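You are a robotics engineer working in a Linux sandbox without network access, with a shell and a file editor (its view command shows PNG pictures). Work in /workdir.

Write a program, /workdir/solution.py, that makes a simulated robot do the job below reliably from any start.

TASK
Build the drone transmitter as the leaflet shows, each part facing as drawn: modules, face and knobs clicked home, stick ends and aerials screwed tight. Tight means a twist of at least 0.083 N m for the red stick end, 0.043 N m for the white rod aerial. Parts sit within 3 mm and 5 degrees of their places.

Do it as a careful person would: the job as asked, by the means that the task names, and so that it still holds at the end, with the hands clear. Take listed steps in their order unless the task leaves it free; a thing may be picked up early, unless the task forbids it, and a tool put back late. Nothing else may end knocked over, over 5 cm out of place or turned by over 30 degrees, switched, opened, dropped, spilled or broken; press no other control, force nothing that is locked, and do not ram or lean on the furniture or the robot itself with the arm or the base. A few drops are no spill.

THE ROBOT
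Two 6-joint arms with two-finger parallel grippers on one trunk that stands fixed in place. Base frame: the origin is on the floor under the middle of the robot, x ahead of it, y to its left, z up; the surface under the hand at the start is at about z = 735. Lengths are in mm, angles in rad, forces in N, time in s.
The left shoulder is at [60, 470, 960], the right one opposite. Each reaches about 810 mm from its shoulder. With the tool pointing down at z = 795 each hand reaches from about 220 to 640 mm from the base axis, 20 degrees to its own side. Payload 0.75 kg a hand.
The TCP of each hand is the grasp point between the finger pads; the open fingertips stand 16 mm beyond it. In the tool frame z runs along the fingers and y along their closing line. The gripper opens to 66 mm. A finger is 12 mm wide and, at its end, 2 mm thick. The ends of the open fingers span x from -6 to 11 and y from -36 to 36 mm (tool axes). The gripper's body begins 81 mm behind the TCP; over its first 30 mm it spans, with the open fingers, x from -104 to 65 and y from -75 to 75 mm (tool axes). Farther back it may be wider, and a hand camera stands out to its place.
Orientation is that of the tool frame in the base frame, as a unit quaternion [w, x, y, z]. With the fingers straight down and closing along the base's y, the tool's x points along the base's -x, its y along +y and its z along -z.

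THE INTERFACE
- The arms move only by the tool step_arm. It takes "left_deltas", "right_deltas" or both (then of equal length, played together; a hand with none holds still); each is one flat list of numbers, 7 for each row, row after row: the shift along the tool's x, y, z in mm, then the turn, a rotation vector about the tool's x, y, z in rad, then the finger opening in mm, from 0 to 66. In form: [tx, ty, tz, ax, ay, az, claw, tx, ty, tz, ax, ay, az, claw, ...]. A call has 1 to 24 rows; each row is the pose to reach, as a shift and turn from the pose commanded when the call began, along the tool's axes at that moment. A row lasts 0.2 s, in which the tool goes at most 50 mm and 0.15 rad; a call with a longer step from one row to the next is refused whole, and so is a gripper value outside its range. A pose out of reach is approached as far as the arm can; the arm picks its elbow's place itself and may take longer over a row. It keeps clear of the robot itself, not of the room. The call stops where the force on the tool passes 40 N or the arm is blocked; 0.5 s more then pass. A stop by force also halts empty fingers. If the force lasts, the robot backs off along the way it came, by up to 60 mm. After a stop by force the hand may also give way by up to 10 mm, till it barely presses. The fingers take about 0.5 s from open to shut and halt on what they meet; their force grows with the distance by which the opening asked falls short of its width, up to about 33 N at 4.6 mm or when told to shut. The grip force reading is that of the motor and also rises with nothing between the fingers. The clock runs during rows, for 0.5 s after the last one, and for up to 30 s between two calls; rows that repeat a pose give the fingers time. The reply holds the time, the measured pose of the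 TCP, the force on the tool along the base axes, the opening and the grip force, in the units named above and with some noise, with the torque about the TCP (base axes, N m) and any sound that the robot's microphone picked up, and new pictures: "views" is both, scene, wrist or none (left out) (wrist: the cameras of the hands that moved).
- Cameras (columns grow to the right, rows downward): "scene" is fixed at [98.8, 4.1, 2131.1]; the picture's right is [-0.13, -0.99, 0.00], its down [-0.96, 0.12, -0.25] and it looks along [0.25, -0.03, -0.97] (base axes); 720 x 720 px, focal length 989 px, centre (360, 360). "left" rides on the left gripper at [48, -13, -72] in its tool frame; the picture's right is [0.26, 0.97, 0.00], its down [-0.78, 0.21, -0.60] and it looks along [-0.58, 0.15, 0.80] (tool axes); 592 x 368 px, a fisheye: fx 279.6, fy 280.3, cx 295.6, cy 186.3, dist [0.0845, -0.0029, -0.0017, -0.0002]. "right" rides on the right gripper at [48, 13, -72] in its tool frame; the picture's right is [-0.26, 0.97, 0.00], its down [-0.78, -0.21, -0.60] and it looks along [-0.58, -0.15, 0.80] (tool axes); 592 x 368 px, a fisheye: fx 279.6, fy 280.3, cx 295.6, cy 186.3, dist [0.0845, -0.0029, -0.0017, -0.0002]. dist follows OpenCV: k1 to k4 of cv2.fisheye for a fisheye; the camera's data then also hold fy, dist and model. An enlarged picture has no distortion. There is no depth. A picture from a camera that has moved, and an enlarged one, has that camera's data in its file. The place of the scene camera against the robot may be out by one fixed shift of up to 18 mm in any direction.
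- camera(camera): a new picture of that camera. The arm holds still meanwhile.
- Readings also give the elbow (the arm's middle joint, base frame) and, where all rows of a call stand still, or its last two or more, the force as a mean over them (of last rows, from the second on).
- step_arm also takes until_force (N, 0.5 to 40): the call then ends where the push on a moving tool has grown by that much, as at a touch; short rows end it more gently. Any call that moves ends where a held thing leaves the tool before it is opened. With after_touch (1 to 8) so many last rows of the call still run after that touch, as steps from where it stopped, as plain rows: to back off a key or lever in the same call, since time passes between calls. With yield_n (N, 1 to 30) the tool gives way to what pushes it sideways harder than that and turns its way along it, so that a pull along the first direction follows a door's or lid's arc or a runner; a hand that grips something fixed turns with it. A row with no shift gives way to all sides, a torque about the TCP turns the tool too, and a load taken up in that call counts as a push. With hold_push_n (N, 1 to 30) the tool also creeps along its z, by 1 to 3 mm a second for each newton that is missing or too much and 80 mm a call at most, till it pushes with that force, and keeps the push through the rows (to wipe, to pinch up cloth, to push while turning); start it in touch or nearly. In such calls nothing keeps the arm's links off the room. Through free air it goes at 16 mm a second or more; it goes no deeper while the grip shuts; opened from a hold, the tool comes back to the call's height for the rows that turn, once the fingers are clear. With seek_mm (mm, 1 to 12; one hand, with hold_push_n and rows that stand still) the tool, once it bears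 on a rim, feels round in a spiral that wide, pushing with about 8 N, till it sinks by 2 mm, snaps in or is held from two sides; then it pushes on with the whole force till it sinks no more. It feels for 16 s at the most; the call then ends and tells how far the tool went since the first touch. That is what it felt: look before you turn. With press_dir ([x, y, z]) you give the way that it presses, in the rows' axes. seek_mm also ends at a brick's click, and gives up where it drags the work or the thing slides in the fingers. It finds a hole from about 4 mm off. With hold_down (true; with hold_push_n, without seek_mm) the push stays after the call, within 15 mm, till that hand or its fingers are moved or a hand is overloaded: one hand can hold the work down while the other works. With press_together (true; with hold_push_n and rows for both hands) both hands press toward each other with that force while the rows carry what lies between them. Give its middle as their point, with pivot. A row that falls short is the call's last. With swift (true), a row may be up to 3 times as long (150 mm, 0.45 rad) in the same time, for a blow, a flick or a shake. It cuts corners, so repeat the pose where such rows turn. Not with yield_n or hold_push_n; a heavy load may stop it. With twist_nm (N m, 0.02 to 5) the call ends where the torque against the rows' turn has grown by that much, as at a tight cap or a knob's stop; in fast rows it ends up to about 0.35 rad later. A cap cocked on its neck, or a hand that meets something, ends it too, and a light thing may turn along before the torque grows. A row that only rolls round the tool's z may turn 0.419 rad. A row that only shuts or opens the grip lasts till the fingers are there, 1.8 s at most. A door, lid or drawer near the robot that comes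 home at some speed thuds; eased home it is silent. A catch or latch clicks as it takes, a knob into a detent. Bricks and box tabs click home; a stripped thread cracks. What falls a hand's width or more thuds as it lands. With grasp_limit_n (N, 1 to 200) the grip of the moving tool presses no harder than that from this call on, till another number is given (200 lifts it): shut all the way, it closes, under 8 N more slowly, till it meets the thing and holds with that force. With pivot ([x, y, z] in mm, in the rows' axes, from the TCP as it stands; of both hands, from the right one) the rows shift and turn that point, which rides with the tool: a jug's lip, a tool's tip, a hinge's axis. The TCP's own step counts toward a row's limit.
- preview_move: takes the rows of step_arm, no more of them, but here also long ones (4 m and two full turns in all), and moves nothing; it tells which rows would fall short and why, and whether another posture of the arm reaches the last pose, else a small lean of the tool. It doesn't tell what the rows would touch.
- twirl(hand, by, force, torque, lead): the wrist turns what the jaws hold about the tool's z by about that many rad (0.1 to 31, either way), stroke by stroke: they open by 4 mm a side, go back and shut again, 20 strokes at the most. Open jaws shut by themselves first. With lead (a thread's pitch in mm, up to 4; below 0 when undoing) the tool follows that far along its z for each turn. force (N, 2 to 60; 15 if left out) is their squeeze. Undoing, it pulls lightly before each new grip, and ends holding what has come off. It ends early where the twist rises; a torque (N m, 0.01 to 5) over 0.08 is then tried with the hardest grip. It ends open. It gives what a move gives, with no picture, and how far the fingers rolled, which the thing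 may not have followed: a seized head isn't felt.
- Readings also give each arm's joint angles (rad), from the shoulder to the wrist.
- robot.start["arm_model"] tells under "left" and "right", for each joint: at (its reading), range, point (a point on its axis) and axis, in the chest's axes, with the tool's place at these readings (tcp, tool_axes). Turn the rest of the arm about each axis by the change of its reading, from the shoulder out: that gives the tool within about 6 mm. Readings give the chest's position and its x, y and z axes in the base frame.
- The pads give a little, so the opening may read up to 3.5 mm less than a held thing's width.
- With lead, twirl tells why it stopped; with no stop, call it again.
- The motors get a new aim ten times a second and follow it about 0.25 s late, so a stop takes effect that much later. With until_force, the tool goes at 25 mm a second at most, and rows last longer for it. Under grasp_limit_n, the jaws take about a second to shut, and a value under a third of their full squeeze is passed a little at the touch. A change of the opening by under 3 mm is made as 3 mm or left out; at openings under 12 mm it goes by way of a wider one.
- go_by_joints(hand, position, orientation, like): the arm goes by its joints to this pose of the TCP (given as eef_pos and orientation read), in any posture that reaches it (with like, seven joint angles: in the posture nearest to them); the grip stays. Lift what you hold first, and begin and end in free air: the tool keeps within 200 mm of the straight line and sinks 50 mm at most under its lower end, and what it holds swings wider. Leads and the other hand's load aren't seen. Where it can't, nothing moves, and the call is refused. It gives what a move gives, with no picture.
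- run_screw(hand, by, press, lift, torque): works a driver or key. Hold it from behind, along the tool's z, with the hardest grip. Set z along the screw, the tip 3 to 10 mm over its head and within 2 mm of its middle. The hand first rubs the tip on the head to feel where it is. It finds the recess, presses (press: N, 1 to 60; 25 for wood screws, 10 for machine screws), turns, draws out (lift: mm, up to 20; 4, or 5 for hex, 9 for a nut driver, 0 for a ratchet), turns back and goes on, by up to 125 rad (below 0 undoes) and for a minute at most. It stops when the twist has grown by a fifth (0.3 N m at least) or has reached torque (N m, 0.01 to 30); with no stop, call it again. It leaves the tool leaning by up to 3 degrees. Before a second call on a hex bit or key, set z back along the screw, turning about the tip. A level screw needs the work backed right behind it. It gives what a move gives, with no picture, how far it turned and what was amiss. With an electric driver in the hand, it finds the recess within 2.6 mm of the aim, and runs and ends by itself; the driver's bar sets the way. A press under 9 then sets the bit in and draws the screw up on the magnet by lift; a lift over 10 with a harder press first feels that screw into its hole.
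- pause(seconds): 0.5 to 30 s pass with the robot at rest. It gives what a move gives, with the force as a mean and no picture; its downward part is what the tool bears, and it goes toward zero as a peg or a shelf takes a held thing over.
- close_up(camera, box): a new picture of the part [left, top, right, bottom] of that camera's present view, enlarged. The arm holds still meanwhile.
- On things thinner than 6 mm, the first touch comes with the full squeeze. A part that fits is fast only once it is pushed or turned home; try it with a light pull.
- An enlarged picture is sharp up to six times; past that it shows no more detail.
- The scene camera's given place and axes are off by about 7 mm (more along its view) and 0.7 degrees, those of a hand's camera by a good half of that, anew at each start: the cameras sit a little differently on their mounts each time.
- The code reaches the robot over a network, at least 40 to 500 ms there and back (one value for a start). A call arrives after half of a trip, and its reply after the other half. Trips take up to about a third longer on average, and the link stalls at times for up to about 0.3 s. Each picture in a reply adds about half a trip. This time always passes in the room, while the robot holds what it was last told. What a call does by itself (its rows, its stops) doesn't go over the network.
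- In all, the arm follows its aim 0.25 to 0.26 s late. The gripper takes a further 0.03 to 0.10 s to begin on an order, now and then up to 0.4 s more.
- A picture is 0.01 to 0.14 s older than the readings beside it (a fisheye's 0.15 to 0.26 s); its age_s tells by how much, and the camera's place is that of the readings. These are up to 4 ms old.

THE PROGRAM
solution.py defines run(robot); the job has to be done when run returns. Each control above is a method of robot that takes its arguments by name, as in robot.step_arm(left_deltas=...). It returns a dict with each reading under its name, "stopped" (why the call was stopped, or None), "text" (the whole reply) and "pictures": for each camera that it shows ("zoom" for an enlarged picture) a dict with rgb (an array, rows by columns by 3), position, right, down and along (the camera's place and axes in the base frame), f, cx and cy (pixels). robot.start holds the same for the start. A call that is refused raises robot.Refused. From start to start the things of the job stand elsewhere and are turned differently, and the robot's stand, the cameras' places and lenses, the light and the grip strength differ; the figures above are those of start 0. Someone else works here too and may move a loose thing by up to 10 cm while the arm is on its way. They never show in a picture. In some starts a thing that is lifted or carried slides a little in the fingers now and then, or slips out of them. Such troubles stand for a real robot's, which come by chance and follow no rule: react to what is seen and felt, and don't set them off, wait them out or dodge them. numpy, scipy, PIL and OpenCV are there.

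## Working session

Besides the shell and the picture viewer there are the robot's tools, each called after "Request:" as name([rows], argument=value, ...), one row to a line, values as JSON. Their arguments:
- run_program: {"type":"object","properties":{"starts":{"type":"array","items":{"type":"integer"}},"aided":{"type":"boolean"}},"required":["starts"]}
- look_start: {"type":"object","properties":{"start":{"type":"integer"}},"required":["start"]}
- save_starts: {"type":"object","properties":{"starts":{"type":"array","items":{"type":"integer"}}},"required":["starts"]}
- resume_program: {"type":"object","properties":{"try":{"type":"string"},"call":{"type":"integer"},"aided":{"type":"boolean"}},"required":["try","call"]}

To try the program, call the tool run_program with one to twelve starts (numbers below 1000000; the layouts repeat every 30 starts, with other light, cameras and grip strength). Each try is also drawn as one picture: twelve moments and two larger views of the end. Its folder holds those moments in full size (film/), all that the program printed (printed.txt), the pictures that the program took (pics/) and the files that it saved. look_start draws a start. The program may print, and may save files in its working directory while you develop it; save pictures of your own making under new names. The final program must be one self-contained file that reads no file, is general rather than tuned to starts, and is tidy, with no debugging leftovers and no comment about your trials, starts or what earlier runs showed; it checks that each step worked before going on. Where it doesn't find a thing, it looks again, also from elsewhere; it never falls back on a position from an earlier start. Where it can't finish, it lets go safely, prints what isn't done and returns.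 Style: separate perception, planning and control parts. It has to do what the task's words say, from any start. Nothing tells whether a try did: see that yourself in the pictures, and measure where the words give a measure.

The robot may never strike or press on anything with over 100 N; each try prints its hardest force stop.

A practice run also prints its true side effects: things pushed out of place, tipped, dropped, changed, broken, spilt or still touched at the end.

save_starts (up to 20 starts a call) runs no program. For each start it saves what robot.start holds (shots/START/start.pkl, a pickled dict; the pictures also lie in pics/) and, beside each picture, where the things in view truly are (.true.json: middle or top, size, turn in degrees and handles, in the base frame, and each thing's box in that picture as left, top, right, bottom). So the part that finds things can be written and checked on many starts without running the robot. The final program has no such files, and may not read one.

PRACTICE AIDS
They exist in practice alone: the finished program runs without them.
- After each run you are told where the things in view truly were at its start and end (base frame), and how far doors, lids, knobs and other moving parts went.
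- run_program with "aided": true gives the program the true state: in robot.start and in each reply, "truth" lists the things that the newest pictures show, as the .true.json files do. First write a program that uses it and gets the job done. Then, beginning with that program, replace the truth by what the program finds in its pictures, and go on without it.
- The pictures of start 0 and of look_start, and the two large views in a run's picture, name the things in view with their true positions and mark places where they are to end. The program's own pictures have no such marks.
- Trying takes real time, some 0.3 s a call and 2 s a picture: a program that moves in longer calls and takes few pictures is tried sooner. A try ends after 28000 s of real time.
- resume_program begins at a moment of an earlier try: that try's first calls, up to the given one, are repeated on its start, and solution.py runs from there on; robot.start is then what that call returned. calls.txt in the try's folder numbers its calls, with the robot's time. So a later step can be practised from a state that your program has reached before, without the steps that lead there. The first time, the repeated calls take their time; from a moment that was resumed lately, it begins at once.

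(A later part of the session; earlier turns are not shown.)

```bash
cd /workdir; cat src/80_job.py; cat src/15_kinematics.py
```

```text
# =============================================================================
# The job
# =============================================================================

STATIONS = [(460, 120), (370, 0), (320, 160), (320, 380), (460, 380), (600, 380), (600, 120)]
STEPS = [(kind, seat) for kind in LEAFLET_ORDER for seat in kind.seats]
MOST_MOVES, MOST_SETBACKS = 30, 8  # for each step
EASY_FIT = 4.5  # a part that costs more to fit from where it lies is first brought nearer


class Stuck(Exception):
    """The job cannot go on."""


class Job:
    """Finds the parts, brings the base within the right arm's easy reach, and fits them in the leaflet's order."""

    def __init__(self, robot):
        self.scene = Scene()
        self.fitter, self.helper = self.workers = [Worker(robot, side, self.scene) for side in ("right", "left")]
        self.ferried = set()
        self.site = None  # where the base was found to stand well
        self.done = 0  # how many of the steps are finished

    def use(self, worker):
        """Gets the other arm out of the way."""
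        for other in self.workers:
            if other is not worker:
                other.park()
        return worker

    def scan_at(self, worker, point, distance, facing=None, any_rest=False):
        goal = viewpoint(worker, np.array([*point[:2], TABLE_Z]), distance, facing)
        if goal is not None:
            self.use(worker).travel(goal)
            worker.scan(any_rest)

    def survey(self):
        """Finds the cameras' true places on the hands, and looks over the whole table."""
        for worker in self.workers:
            worker.park()
        for worker in self.workers:
            side = np.sign(worker.chain.shoulder[1])
            if worker is self.helper:
                worker.calibration.share_stand(self.fitter.calibration)
            self.use(worker).travel(viewpoint(worker, np.array([460, side * 120, TABLE_Z]), 350, 0.0))
            sure = worker.find_mount()
            log('mount', sure, difference(worker.mount, worker.stated_mount))  # DEV
            for x, y in STATIONS:
                self.scan_at(worker, (x, side * y), 350, 0.0)
        log('lacking', [kind.name for kind in self.scene.lacking()])  # DEV

    def search(self):
        """Looks for the things that are not known: first where the arm is, then all over, from changing places."""
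        scene = self.scene
        for attempt in range(3):
            if attempt and AERIAL in scene.lacking():
                scene.things = scene.besides(*scene.rack())
            for worker in sorted(self.workers, key=lambda worker: worker.parked):
                side = np.sign(worker.chain.shoulder[1])
                here = [] if worker.parked else [worker.tool[:3, 3]]
                stations = [np.array([x + 45 * attempt, side * (y + 60 * attempt - 60)]) for x, y in STATIONS]
                for point in here + sorted(stations, key=lambda point: norm(point - worker.tool[:2, 3])):
                    if not scene.lacking():
                        return
                    self.scan_at(worker, point, 330 - 30 * attempt, any_rest=True)
        if scene.lacking():
            raise Stuck(f"the {scene.lacking()[0].name} cannot be found")

    def carry_out(self, move):
        """Takes a thing to another place on the table."""
        worker = self.use(move.arm)
        worker.take(move.thing, move.hold)
        if move.thing is self.scene.base:
            worker.drag(move.goal)
        else:
            worker.lift()
            worker.leave(move.goal)
            self.ferried.add(move.thing)

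    def place_base(self):
        """One move toward having the base at a good site; True once it is."""
        base = self.scene.base
        if self.site is None or norm(base.middle - self.site) > 25:
            move = plan_site(self.workers, self.fitter, self.scene)
            if move:
                self.carry_out(move)
                return False
            self.site = base.middle
        return True

    def fit_part(self, kind, seat):
        """One move toward having a part in a seat; True once it is."""
        scene, fitter = self.scene, self.fitter
        things = sorted(scene.all_of(kind), key=lambda thing: (
            not thing.upright, thing.on_table, norm(thing.middle - fitter.chain.shoulder)))
        for thing in things:
            move = plan_fitting(fitter, thing, seat, scene)
            if move and (move.cost < EASY_FIT or thing in self.ferried):
                self.use(fitter).take(thing, move.hold)
                fitter.lift()
                fitter.insert(move.goal)
                fitter.secure(thing, move.goal)
                return True
            if not thing.on_table:
                break
        move = plan_step_nearer(self.workers, fitter, things[0], scene)
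        if move is None:
            raise Stuck(f"the {kind.name} cannot be taken")
        self.carry_out(move)
        return False

    def recover(self):
        """After a setback: puts down what a hand still holds, and looks at the place again."""
        for worker in self.workers:
            if not worker.parked:
                spot = apply(worker.tool, PINCH)
                worker.put_down()
                self.scan_at(worker, spot, 300, any_rest=True)

    def persist(self, step, *arguments):
        """Repeats a step until it is done, with everything found and the base at a good site."""
        setbacks, shaken = 0, False
        for _ in range(MOST_MOVES):
            try:
                if shaken:
                    self.recover()
                shaken = False
                self.search()
                checkpoint(self)  # DEV
                if self.place_base() and step(*arguments):
                    return
            except Setback as setback:
                log('SETBACK', setback)  # DEV
                setbacks, shaken = setbacks + 1, True
                if setbacks == MOST_SETBACKS:
                    raise
        raise Stuck("one step takes too many moves")

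    def build(self):
        self.survey()
        for kind, seat in STEPS[self.done:]:
            self.persist(self.fit_part, kind, seat)
            if kind.thread:
                self.persist(self.fitter.tighten, kind, seat)
            self.done += 1

    def stand_clear(self):
        """Puts down what a hand holds and takes both hands away from the work."""
        for worker in sorted(self.workers, key=lambda worker: worker.parked):
            with suppress(Setback, worker.robot.Refused):
                worker.put_down()
            with suppress(Setback, worker.robot.Refused):
                worker.park()


def run(robot):
    job = Job(robot)
    try:
        job.build()
        print("The transmitter is built.")
    except (Stuck, Setback, robot.Refused) as reason:
        print(f"Stopped: {reason}. Not done:", ", ".join(kind.name for kind, _ in STEPS[job.done:]))
    job.stand_clear()


# =============================================================================
# Kinematics
# =============================================================================

MOVING_JOINTS = [0, 1, 3, 4, 5, 6]


def about(axis, angles):
    """Rotations about one axis (1 for y, 2 for z) by an array of angles."""
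    angles = np.asarray(angles, float)
    R = np.zeros(angles.shape + (3, 3))
    i, j = (axis + 1) % 3, (axis + 2) % 3
    R[..., axis, axis] = 1
    R[..., i, i] = R[..., j, j] = np.cos(angles)
    R[..., j, i], R[..., i, j] = np.sin(angles), -np.sin(angles)
    return R


class Chain:
    """Waist, shoulder, elbow and a wrist of three joints, with the measures of the arm's model."""

    def __init__(self, model, chest):
        points = np.array(model["point"]) + chest
        self.shoulder = points[1]
        upper = points[3] - points[1]
        self.upper, self.fore = norm(upper), norm(points[5] - points[3])
        self.hand = norm(np.array(model["tcp"]) + chest - points[5])
        mirror = np.sign(model["axis"][0][2])
        self.signs = np.array([mirror, 1, 1, mirror, 1, mirror])
        self.crook = np.arctan2(upper @ heading(mirror * model["at"][0]), upper[2]) - model["at"][1]
        self.low, self.high = np.array(model["range"])[MOVING_JOINTS].T

    def links(self, q):
        """The tool's pose, and a point on each joint's axis with its direction."""
        waist = about(2, q[0])
        forearm = waist @ about(1, q[1] + q[2])
        rolled = forearm @ about(2, q[3])
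        tool = rolled @ about(1, q[4]) @ about(2, q[5])
        elbow = self.shoulder + self.upper * (waist @ about(1, q[1] + self.crook))[:, 2]
        wrist = elbow + self.fore * forearm[:, 2]
        points = np.array([self.shoulder, self.shoulder, elbow, wrist, wrist, wrist])
        axes = np.array([EZ, waist[:, 1], waist[:, 1], forearm[:, 2], rolled[:, 1], tool[:, 2]])
        return pose(wrist + self.hand * tool[:, 2], tool), points, axes

    def forward(self, q):
        return self.links(q)[0]

    def jacobian(self, q):
        T, points, axes = self.links(q)
        return np.r_[np.cross(axes, T[:3, 3] - points).T, axes.T]

    def load(self, q):
        """The lever of the hand's weight about each joint, in units of the upper arm."""
        T, points, axes = self.links(q)
        return (np.cross(T[:3, 3] - 120 * T[:3, 2] - points, -EZ) * axes).sum(1) / self.upper

    def refine(self, q, T):
        """The joint angles that best suit both their coarse readings and the tool's pose as read."""
        J = self.jacobian(q)
        weighted = J.T / np.repeat([0.08, 0.0015], 3) ** 2
        return q + np.linalg.solve(weighted @ J + np.eye(6) / 0.0008 ** 2, weighted @ difference(T, self.forward(q)))

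    def joints(self, T):
        """Elbow-up joint angles for poses (..., 4, 4); a pose out of reach gets the stretched arm."""
        reach = T[..., :3, 3] - self.hand * T[..., :3, 2] - self.shoulder
        waist = np.arctan2(reach[..., 1], reach[..., 0])
        span = norm(reach)
        bend = np.arccos(np.clip((span ** 2 - self.upper ** 2 - self.fore ** 2) / (2 * self.upper * self.fore), -1, 1))
        lift = np.arctan2(self.fore * np.sin(bend), self.upper + self.fore * np.cos(bend))
        shoulder = np.arccos(reach[..., 2] / span) - lift - self.crook
        elbow = bend + self.crook
        M = np.swapaxes(about(2, waist) @ about(1, shoulder + elbow), -1, -2) @ T[..., :3, :3]
        return np.stack([waist, shoulder, elbow, np.arctan2(M[..., 1, 2], M[..., 0, 2]),
                         np.arccos(np.clip(M[..., 2, 2], -1, 1)), np.arctan2(M[..., 2, 1], -M[..., 2, 0])], -1)


def carried(step_at, to):
    """The matrix that takes a nudge about one point to the same motion as a nudge about another."""
    M = np.eye(6)
    M[:3, 3:] = np.cross(np.eye(3), to - step_at).T
    return M


class Calibration:
    """Where the tool truly is for the joints as read: a Kalman filter fed by pictures of the mat.

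    Its state holds the stand's place on the mat, the joints' offsets, their sag under load, their play,
    a shift of the tool, and a part of the joints' error that fades as the arm moves on.
    """

    STAND, OFFSET, SAG, PLAY, TOOL, DRIFT = (slice(6 * k, 6 * k + 6) for k in range(6))
    SPREAD = np.r_[[20, 20, 4, 0.004, 0.004, 0.03], [0.015, 0.01, 0.02, 0.05, 0.03, 0.05],
                   [0, 0.012, 0.008, 0.004, 0.004, 0], [0.001] * 6, [0.7] * 3, [0.003] * 3, [0.003] * 6]

    def __init__(self, chain, q):
        self.chain, self.q = chain, q
        self.state, self.cov = np.zeros(36), np.diag(self.SPREAD ** 2)
        self.state[self.PLAY] = -0.001
        self.slack = np.zeros(6)  # which side of its play each joint lies on

    def track(self, q):
        travel = q - self.q
        keep = np.ones(36)
        keep[self.DRIFT] = np.exp(-np.abs(travel) / 0.15 - 0.002)
        self.state *= keep
        self.cov = self.cov * np.outer(keep, keep) + np.diag((1 - keep ** 2) * self.SPREAD ** 2)
        self.slack = np.clip(self.slack + travel / 0.002, -1, 1)
        self.q = q

    def stand(self):
        middle = pose(self.chain.shoulder * (1, 0, 1) + (350, 0, -200))
        return nudged(middle, self.state[self.STAND]) @ inverse(middle), middle[:3, 3]

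    def share_stand(self, other):
        """Takes over what the other arm has learnt about the stand."""
        self.state[self.STAND] = other.state[self.STAND]
        self.cov[self.STAND, self.STAND] = other.cov[self.STAND, self.STAND] + np.diag(self.SPREAD[self.STAND] / 10) ** 2

    def error(self, q):
        x = self.state
        return x[self.OFFSET] + x[self.SAG] * self.chain.load(q) + x[self.PLAY] * self.slack + x[self.DRIFT]

    def tool(self, q):
        return self.true_tool(q + self.error(q))

    def true_joints(self, T):
        """The true joint angles for true poses (..., 4, 4) of the tool."""
        return self.chain.joints(inverse(self.stand()[0]) @ T @ inverse(nudged(np.eye(4), self.state[self.TOOL])))

    def true_tool(self, true_joints):
        return self.stand()[0] @ self.chain.forward(true_joints) @ nudged(np.eye(4), self.state[self.TOOL])

    def joints(self, T):
        """The joint readings at which the tool truly has the pose T."""
        true = self.true_joints(T)
        return true - self.error(true - self.state[self.OFFSET])

    def jacobian(self):
        return np.kron(np.eye(2), self.stand()[0][:3, :3]) @ self.chain.jacobian(self.q + self.error(self.q))

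    def slopes(self, point):
        """How the tool is nudged about a point by each number of the state."""
        middle, T, J = self.stand()[1], self.tool(self.q), self.jacobian()
        at_tool = np.c_[carried(middle, T[:3, 3]), J, J * self.chain.load(self.q), J * self.slack,
                        np.kron(np.eye(2), T[:3, :3]), J]
        return carried(T[:3, 3], point) @ at_tool

    def camera(self, mount):
        """The pose of a camera on the tool, and its covariance."""
        T = self.tool(self.q) @ mount
        A = self.slopes(T[:3, 3])
        return T, A @ self.cov @ A.T

    def learn(self, mount, measured, information):
        """Takes in a measured pose of the camera; information may be blind in some directions."""
        before = self.state.copy()
        for _ in range(3):
            T = self.tool(self.q) @ mount
            A = self.slopes(T[:3, 3])
            gain = self.cov @ A.T @ np.linalg.solve(np.eye(6) + information @ A @ self.cov @ A.T, information)
            self.state = before + gain @ (difference(measured, T) + A @ (self.state - before))
        cov = self.cov - gain @ A @ self.cov
        self.cov = (cov + cov.T) / 2
```

```bash
cd /workdir; cat src/27_kinds.py src/25_parts.py; cat dev/lib.py; cat dev/build.py
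```

```text
@dataclass(eq=False)
class Kind:
    """A kind of part: its shape, the ways to hold it, and how it goes into the transmitter."""
    name: str
    mesh: Mesh
    period: float  # the turn about z after which it looks the same; 0 if it is round
    grips: list = ()  # (spot between the fingers, closing direction or None for any level one, width, cost)
    seats: list = ()  # its poses in the base's frame
    gates: tuple = (7.9,)  # how far above its seat it meets the things that guide it
    clicks: bool = False
    twist: float = 0.0  # the least twist (N m) with which it is screwed tight
    thread: float = 0.0  # how far it turns on its way down
    squeeze: float = 200.0  # the grip (N) with which it is tightened; the fingers slip before it comes to harm
    lies: bool = False  # it is found on its side
    favour: float = 1.0  # its weight against kinds that look much like it

    @cached_property
    def middle(self):
        return (self.mesh.low + self.mesh.high) / 2

    @cached_property
    def radius(self):
        return norm(self.mesh.quads.reshape(-1, 3)[:, :2]).max()

    @cached_property
    def hull(self):
        corners = self.mesh.quads.reshape(-1, 3)
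        return corners[ConvexHull(corners).vertices]

    @cached_property
    def skin(self):
        return self.mesh.surface(max(6.0, self.radius / 6))

    @cached_property
    def turns(self):
        """The turns about z that leave it looking the same."""
        return np.array([flat_pose(0, 0, 0, yaw) for yaw in np.arange(0, 2 * np.pi - 1e-6, self.period or 15 * DEG)])

    @cached_property
    def rests(self):
        """The ways it can lie, as rotations with the yaw after which they repeat; the usual one first."""
        sides = [(rot(EY * np.pi / 2) @ rot(EZ * turn), 2 * np.pi)
                 for turn in np.arange(0, max(self.period, 1) - 0.1, np.pi / 2)]
        upright, over = [(np.eye(3), self.period)], [(rot(EX * np.pi), self.period)]
        if self.radius > 45:
            return upright
        return sides + upright + over if self.lies else upright + sides + over

    def resting(self, middle, rotation):
        """Its pose on the table with its middle over a point."""
        return pose((*(middle - rotation @ self.middle)[:2], TABLE_Z - (self.hull @ rotation[2]).min()), rotation)

    @cached_property
    def holds(self):
        """All poses of the tool in the part's frame that grip it, with the widths and costs of these grips."""
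        tools, widths, costs = [], [], []
        for spot, closing, width, cost in self.grips:
            ways = [heading(k * 15 * DEG) for k in range(24)] if closing is None else [closing, -closing]
            for way, lean in itertools.product(ways, np.arange(-180, 180, 10) * DEG):
                along = EX if way[2] else -EZ
                R = rot(way * lean) @ np.c_[np.cross(way, along), way, along]
                pinch = PINCH * (0, 1, 1) if self.twist and lean == 0 else PINCH  # it is to be on the wrist's axis
                tools.append(pose(spot - R @ pinch, R))
                widths.append(width)
                costs.append(cost)
        return np.array(tools), np.array(widths), np.array(costs)


THREAD_LEAD = 0.7 / (2 * np.pi)  # mm for each rad
ROUGH = 2.5  # the cost of a grip that is only good for moving a thing about


def box_grips(z, size_x, size_y):
    return [((0, 0, z), EY, size_y, 0.0), ((0, 0, z), EX, size_x, 0.3 if size_x < 50 else 1.5)]


def both_sides(x, y, z):
    return [pose((-x, y, z)), pose((x, y, z))]


BASE = Kind("base", base_mesh(), 2 * np.pi, [((0, 68.5, 14), EY, 3, 0.5), ((0, -68.5, 19), EY, 3, 2.0)]
            + [((side * 83.5, y, 14), EX, 3, 0.5) for side in (-1, 1) for y in (-41, 41)]
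            + [((side * 40, 83, 11), EX, 22, 0.0) for side in (-1, 1)])
BATTERY = Kind("battery", battery_mesh(), 2 * np.pi, box_grips(19, 58, 30), [pose((0, -47, 6))])
BOARD = Kind("board", board_mesh(), 2 * np.pi,
             [((0, 0, 9), EX, 45.7, 0.0), ((0, -18, 15.5), EY, 20, 1.5), ((0, 19, 15.5), EY, 18, 1.5)],
             [pose((0, 14, 6))], (14,))
RADIO = Kind("radio module", radio_mesh(), np.pi, box_grips(13, 29.7, 19.7), [pose((0, 33, 15.9))], (6,), clicks=True)
DISPLAY = Kind("display module", display_mesh(), 2 * np.pi, box_grips(14, 37.8, 25.7), [pose((0, -4, 15.9))], (6,),
               clicks=True)
MOTOR = Kind("motor", motor_mesh(), 0, [((0, 0, 16), None, 16, 0.0)], both_sides(56, -43, 6))
TOGGLE = Kind("toggle switch", toggle_mesh(), np.pi, box_grips(21, 18, 14), both_sides(56, 51, 6))
STICK = Kind("stick unit", stick_mesh(), np.pi, box_grips(22, 43.5, 39.5) + [((0, 0, 51), None, 4, ROUGH)],
             both_sides(52, 8, 6))
FACE = Kind("face", face_mesh(), 2 * np.pi, [((0, 25, 26), EY, 23.6, 0.0), ((0, 25, 26), EX, 15.6, 1.0)],
            [pose((0, 0, 20))], (23, 6.5), clicks=True)
KNOB = Kind("knob", knob_mesh(), 0, [((0, 0, 9), None, 17.4, 0.0)], both_sides(27, 52, 39), (8,), clicks=True)
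CAP = Kind("stick end", cap_mesh(), 0, [((0, 0, 8), None, 12.3, 0.0), ((0, 0, 9), EZ, 18, ROUGH)],
           both_sides(52, 8, 50.6), (9.1,), twist=0.083, thread=8 * np.pi, lies=True)
AERIAL = Kind("aerial", aerial_mesh(), 0, [((0, 0, 48), None, 13.9, 0.0)], both_sides(40, 81, 20), (7.8,),
              twist=0.043, thread=12 * np.pi, squeeze=24.0)
HOLDER = Kind("aerial holder", holder_mesh(), np.pi)
HOLDER_SEATS = both_sides(22.5, 0, 10)
LOADED_HOLDERS = [HOLDER] + [Kind(f"holder with {count} aerials", join(HOLDER.mesh, *map(AERIAL.mesh.moved, HOLDER_SEATS[:count])),
                                  2 * np.pi / count, favour=1.15 ** count) for count in (1, 2)]
LEAFLET_ORDER = [BATTERY, BOARD, RADIO, DISPLAY, MOTOR, TOGGLE, STICK, FACE, KNOB, CAP, AERIAL]
KINDS = [BASE, HOLDER] + LEAFLET_ORDER  # DEV


@dataclass(eq=False)
class Thing:
    kind: Kind
    T: np.ndarray

    @property
    def mesh(self):
        return self.kind.mesh.moved(self.T)

    @property
    def middle(self):
        return apply(self.T, self.kind.middle)

    @property
    def upright(self):
        return self.T[2, 2] > 0.95

    @property
    def on_table(self):
        return apply(self.T, self.kind.hull)[:, 2].min() < TABLE_Z + 4


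def pocket(half_x, half_y, floor, rim, wall, chamfer, material):
    profile = [(wall, floor), (wall, rim), (chamfer, rim), (0, rim - chamfer), (0, floor)]
    return prism(half_x, half_y, profile, material)


def base_mesh():
    floor = 6.0
    pin = lathe([(1.6, floor), (1.6, 16.4), (0.8, 20)], "grey", top="grey", facets=10)
    return join(
        prism(85, 70, [(0, 0), (0, 19.8), (-3, 19.8), (-3, floor)], "grey", 22, 5, "grey", "grey"),
        pair(pocket(22.35, 20.35, floor, 13.9, 3.2, 1.5, "grey"), 52, 8),
        pair(pocket(9.35, 7.35, floor, 13.9, 3.2, 1.5, "grey"), 56, 51),
        pocket(29.35, 15.35, floor, 13.9, 3.2, 1.5, "grey").at(0, -47),
        patch(5.5, 14.1, floor, "red").at(23, -47),
        pair(lathe([(11.5, floor), (11.5, 13.6), (9.5, 13.6), (8.3, 11), (8.3, floor)], "grey"), 56, -43),
        pair(pin, 18.5, 47), pair(pin, 18.5, -19),
        pair(box(11, 10, 0, 18.8, "grey", 3.2, 3), 40, 81),
        pair(lathe([(2.8, 18.8), (2.8, 25.9), (1.3, 27.8)], "brass", top="brass", facets=16), 40, 81),
        pair(box(6.1, 1.6, floor, 25.6, "grey"), 32, 65.3),
        pair(box(6.5, 1.6, floor, 25.6, "grey"), 39.6, -65.3),
        pair(box(1.7, 6, floor, 25.6, "grey"), 80.5, -24))


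def face_mesh():
    top = 19.0
    bezel = [(21.4, top), (21.4, top + 0.05), (18.9, top + 0.05), (18.9, top + 0.03)]
    return join(
        box(85, 70, 0, top, "cream", 22, 5),
        pair(lathe(bezel, "dark", top="open", facets=32), 52, 8),
        pair(disc(4.4, top, "open", 16), 56, 51),
        patch(16.7, 10.6, top, "open").at(0, -4),
        box(7.8, 11.8, top, 32.7, "dark", 2.8, 2).at(0, 25),
        pair(lathe([(2.95, top), (2.95, 24.9), (1.3, 26.9)], "steel", top="steel", facets=16), 27, 52),
        *[patch(0.7, 6, top, "dark").at(4 * k, -53) for k in range(-4, 5)])


def battery_mesh():
    return join(box(29, 14.95, 0, 23.5, "teal", 3, 3), box(5.3, 15, 0, 23.6, "red", 3, 3).at(23.75),
                patch(20.1, 10.2, 23.6, "white").at(-4.9))


def board_mesh():
    under, top = 8.4, 9.9
    foot = join(lathe([(3.6, 0), (3.6, under)], "brass", bottom="brass", facets=12),
                lathe([(3.6, top + 0.03), (1.7, top + 0.03)], "brass", top="bore", facets=12))
    return join(
        box(22.85, 38, under, top, "green", 1.9, 2), pair(foot, 18.5, 33), pair(foot, 18.5, -33),
        pocket(12.2, 7.2, top, 15.9, 2.8, 1.2, "blue").at(0, -18),
        pocket(9.15, 6.15, top, 15.9, 2.8, 1.2, "white").at(0, 19))


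def display_mesh():
    under, top = 6.2, 18.6
    return join(box(12, 6.5, 0, under, "black"), box(18.9, 12.85, under, top, "blue"),
                patch(16.6, 7.6, top, "lcd").at(0, 3.4), patch(16.6, 2.9, top, "white").at(0, -8.5))


def radio_mesh():
    under, top = 6.3, 16.8
    return join(box(9, 5.7, 0, under, "black"), box(14.85, 9.85, under, top, "steel"),
                lathe([(2.6, top), (2.6, 17.7)], "brass", top="brass", facets=16))


def motor_mesh():
    return join(lathe([(8, 0), (8, 18.9), (7, 20.1)], "steel", "steel", "steel"),
                lathe([(5.5, 20.6), (5.5, 26)], "brass", "brass", "brass"))


def toggle_mesh():
    body = [(0, 0), (0, 25), (0, 28.8, "steel"), (-0.7, 29.5)]
    lever = [(3.2, 29.5), (3.2, 35.8), (1.25, 36.9), (2.15, 49.9), (1.2, 52.3)]
    return join(prism(9, 7, body, "orange", bottom="orange", top="steel"), lathe(lever, "steel", top="steel", facets=16))


def stick_mesh():
    top = 28.6
    screw = disc(1.55, top, "steel", 10)
    label = patch(11, 6.1, 0, "label").moved(pose((0, -19.75, 16.6), rot(EX * np.pi / 2)))
    gimbal = [(18, top), (18, 31.9), (16.5, 33.5), (13.3, 33.5), (10.3, 36.1, "black"), (4, 38)]
    return join(
        box(21.75, 19.75, 0, top, "black", 1.2, 2),
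        label, label.moved(flat_pose(0, 0, 0, np.pi)),
        pair(screw, 18, 16), pair(screw, 18, -16),
        lathe(gimbal, "steel", top="black", facets=32),
        lathe([(3.8, 38), (3.8, 43.5)], "steel", top="steel", facets=12),
        lathe([(1.95, 43.5), (1.95, 51.2), (0.4, 53.7)], "steel", top="steel", facets=12))


def knob_mesh():
    return join(lathe([(8.7, 0), (8.7, 15.2)], "black", "black", "dark"), disc(6.25, 15.2, "yellow"),
                disc(3.5, 0, "bore", 12).moved(pose(rotation=rot(EX * np.pi))))


def cap_mesh():
    profile = [(3.3, 0), (6.15, 0), (6.15, 11.8), (5.85, 12.1), (6.15, 12.4), (6.15, 18)]
    return lathe(profile, "ruby", "bore", "ruby")


def aerial_mesh():
    profile = [(6.95, 0), (6.95, 13.2), (6.95, 60, "white"), (5.6, 91), (3, 95.3)]
    return lathe(profile, "brass", "brass", "white")


def holder_mesh():
    return prism(44.5, 19.5, [(0, 0), (0, 10)], "grey", 4, 3, "grey", "white")


def finger_mesh(side):
    """One finger in the tool's frame, with the gripper shut."""
    sections = [(-84, -17, 23, 8, 27.5), (-64, -19, 25, 8, 27.5), (-54, -26.1, 26.2, 7, 28.2),
                (-44, -23, 23, 6, 25.2), (-35, -19.5, 18.4, 5, 24.4), (FINGERTIP, -1.7, 8.2, 0.05, 1.8)]
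    rings = []
    for z, x0, x1, inner, outer in sections:
        y0, y1 = sorted((side * inner, side * outer))
        rings.append([(x1, y1, z), (x0, y1, z), (x0, y0, z), (x1, y0, z)])
    return loft(rings, ["finger"] * 5, "finger", "finger")


FINGERTIP = 16.0
PINCH = np.array([2.5, 0, FINGERTIP - 4])  # the middle of a grip, in the tool's frame
FULL_GAP = 66.0
FINGERS = {side: finger_mesh(side) for side in (-1, 1)}


def fingers_mesh(gap):
    return join(*[mesh.at(y=side * gap / 2) for side, mesh in FINGERS.items()])
import os,glob,pickle,json,time,sys
os.environ['OPENBLAS_NUM_THREADS']='1'
for _f in sorted(glob.glob('/workdir/src/*.py')): exec(compile(open(_f).read(),_f,'exec'))
def log(*a,**k): pass
def keep(*a): pass
def checkpoint(*a): pass
np.set_printoptions(precision=2,suppress=True,linewidth=200)
sys.path.insert(0,'/workdir/dev'); from mont import mont
def load(p): return pickle.load(open(p,'rb'))
def start_of(s): return load(f'/workdir/shots/{s}/start.pkl')
def V(e):
    v=View(dict(rgb=e['rgb'],f=e['f'],cx=e['c'][0]+.5,cy=e['c'][1]+.5,position=e['T'][:3,3],right=e['T'][:3,0],down=e['T'][:3,1],along=e['T'][:3,2])); v.hand=fingers_mesh(e['gap']).moved(inverse(e['mount'])); return v
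TN={'base':BASE,'face':FACE,'battery':BATTERY,'board':BOARD,'display':DISPLAY,'radio':RADIO,'motor':MOTOR,'toggle':TOGGLE,'stick unit':STICK,'knob':KNOB,'stick end':CAP,'aerial':AERIAL}
def truth_things(s):
    out=[]
    for t in json.load(open(glob.glob(f'/workdir/shots/{s%30}/pics/*scene.true.json')[0]))['things']:
        k=[v for n,v in TN.items() if n in t['name']][0]; c=t['centre']; T=flat_pose(c[0],c[1],735,t['yaw']*DEG)
        if k is BASE: T=T@pose((0,-10.5,0))
        if k is AERIAL: T[2,3]=745
        if k is CAP: T=CAP.resting(np.array(c),rot(EZ*(t['yaw']*DEG+np.pi))@CAP.rests[0][0])
        out.append(Thing(k,T))
    return out
def draw(v,mesh,T,size=400,pad=0.15,others=(),im=None):
    o=Outline(v,mesh,T,others,count=1200)
    px=o.project(T)[0]
    if len(px)==0: return cv2.resize(v.rgb,(size,size))
    lo,hi=px.min(0),px.max(0); c=(lo+hi)/2; r=(hi-lo).max()*(0.5+pad); s=size/2/r
    im=cv2.warpAffine(v.rgb,np.array([[s,0,size/2-s*c[0]],[0,s,size/2-s*c[1]]]),(size,size),flags=cv2.INTER_CUBIC)
    im=(255*(im/255.)**0.8).astype(np.uint8)
    for p in (px-c)*s+size/2: cv2.circle(im,(int(p[0]*16),int(p[1]*16)),10,(255,0,255),-1,cv2.LINE_AA,4)
    return im
class FakeRobot:
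    def __init__(self,s): self.start=start_of(s)
def fake_arms(s): r=FakeRobot(s); return {h:Arm(r,h) for h in ('right','left')}
def full_truth(s):
    T=truth_things(s); a=[t for t in T if t.kind is AERIAL][0]
    H=a.T@pose((22.5,0,-10)); T+=[Thing(HOLDER,H),Thing(AERIAL,H@HOLDER_SEATS[1])]
    return T
def fake_scene(s):
    sc=Scene(); sc.things=full_truth(s); sc.mat=(sc.cells[...,0]>min(t.middle[0] for t in sc.things)-35)&(abs(sc.cells[...,1])<650)&(sc.cells[...,0]<800); return sc
def plan_view(things,extra=(),size=400):
    im=np.full((size,size*3//2,3),255,np.uint8); k=size/700
    def px(p): return np.c_[size*.75-p[:,1]*k,(850-p[:,0])*k].astype(np.int32)
    for t,c in [(t,(90,90,90)) for t in things]+list(extra): cv2.polylines(im,[cv2.convexHull(px(apply(t.T,t.kind.hull)))],True,c,1,cv2.LINE_AA)
    return im
NAMES={k.name:k for k in KINDS+LOADED_HOLDERS}
def keeps(run):
    f=open(f'/workdir/runs/{run}/keep.pkl','rb'); out=[]
    try:
        while True: e=pickle.load(f); e['run']=run; out.append(e)
    except Exception: return out
import functools
@functools.cache
def pic_files(run):
    files=sorted(glob.glob(f'/workdir/runs/{run}/pics/*_zoom.png'),key=lambda p:int(p.split('/')[-1].split('_')[0]))
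    calls=[int(l.split()[0]) for l in open(f'/workdir/runs/{run}/calls.txt') if 'close_up' in l]
    return dict(zip(calls[::-1],files[::-1]))
def pic(run,call):
    p=pic_files(run)[call]; return cv2.imread(p)[...,::-1].copy(),json.load(open(p[:-3]+'json'))
def show(run,calls,cols=3,size=500):
    P=pic_files(run); calls=[max(c for c in P if c<=k) for k in calls]; mont([pic(run,c)[0] for c in calls],cols,size,labels=calls)
def KV(e,off=0):
    rgb,j=pic(e['run'],e['call']-off); T=e['T']
    v=View(dict(rgb=rgb,f=j.get('f',j.get('focal')),cx=j['cx'],cy=j['cy'],position=T[:3,3],right=T[:3,0],down=T[:3,1],along=T[:3,2]),e['mat'])
    v.hand=Mesh(e['hand'].astype(float),None,None,None,None); return v
def KK(name,e): return NAMES[name] if name!='base' else replace(BASE,mesh=join(BASE.mesh,*[NAMES[n].mesh.moved(T) for n,T in e['seats']]))
def KM(e): return KK(e['what'],e).mesh
def KO(e):
    c=e['prior'][0][:3,3]; T=[(n,T) for n,T in e['things'] if norm(T[:2,3]-c[:2])<200]
    same=[x for x in T if x[0]==e['what']]; me=min(same,key=lambda x:norm(x[1][:3,3]-c)) if same else None
    return [KK(n,e).mesh.moved(t) for n,t in T if me is None or t is not me[1] or norm(t[:3,3]-c)>15]
def KD(e,size=400,pad=.15): return draw(KV(e),KM(e),e['found'][0],size,pad,KO(e))
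def JJ(run):
    f=open(f'/workdir/runs/{run}/joints.pkl','rb'); out=[]
    try:
        while True: out.append(pickle.load(f))
    except Exception: return out
def scatter(series,xl,yl,title='',size=(360,260),grid=(.2,10)):
    im=np.full((size[1],size[0],3),255,np.uint8); X=lambda x:int((x-xl[0])/(xl[1]-xl[0])*size[0]); Y=lambda y:int((yl[1]-y)/(yl[1]-yl[0])*size[1])
    for x in np.arange(np.ceil(xl[0]/grid[0])*grid[0],xl[1],grid[0]): cv2.line(im,(X(x),0),(X(x),size[1]),(225,)*3); cv2.putText(im,'%g'%round(x,2),(X(x),size[1]-3),0,.33,(0,0,0))
    for y in np.arange(np.ceil(yl[0]/grid[1])*grid[1],yl[1],grid[1]): cv2.line(im,(0,Y(y)),(size[0],Y(y)),(225,)*3 if y else (120,)*3); cv2.putText(im,'%g'%y,(1,Y(y)),0,.33,(0,0,0))
    for xs,ys,c,r in series:
        for x,y in zip(xs,ys): cv2.circle(im,(X(x),Y(y)),r,c,-1)
    cv2.putText(im,title,(40,14),0,.5,(0,0,0)); cv2.rectangle(im,(0,0),size,(0,0,0)); return im
def sheet(ims,cols): cv2.imwrite('/tmp/m.png',np.vstack([np.hstack(ims[k:k+cols]) for k in range(0,len(ims),cols)])[...,::-1])
import sys,glob,json,re
# usage: build.py [--final] [--resume RUN CALL] [--stop N] [experiment.py]
a=sys.argv[1:]; s=''.join(open(f).read() for f in sorted(glob.glob('/workdir/src/*.py'))); cfg={}
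if '--final' in a: s=''.join(l for l in s.splitlines(True) if not l.rstrip().endswith('# DEV'))
else:
    if '--resume' in a: i=a.index('--resume'); cfg['resume']=[a[i+1],int(a[i+2])]
    if '--stop' in a: cfg['stop']=int(a[a.index('--stop')+1])
    s+='\n\n'+open('/workdir/dev/harness.py').read().replace("json.load(open('/workdir/dev/config.json'))",repr(cfg))
    for x in a:
        if x.endswith('.py'): s+='\n\n'+open(x).read()
open('/workdir/solution.py','w').write(s); compile(s,'s','exec'); print(len(s.splitlines()),'lines',cfg)
```

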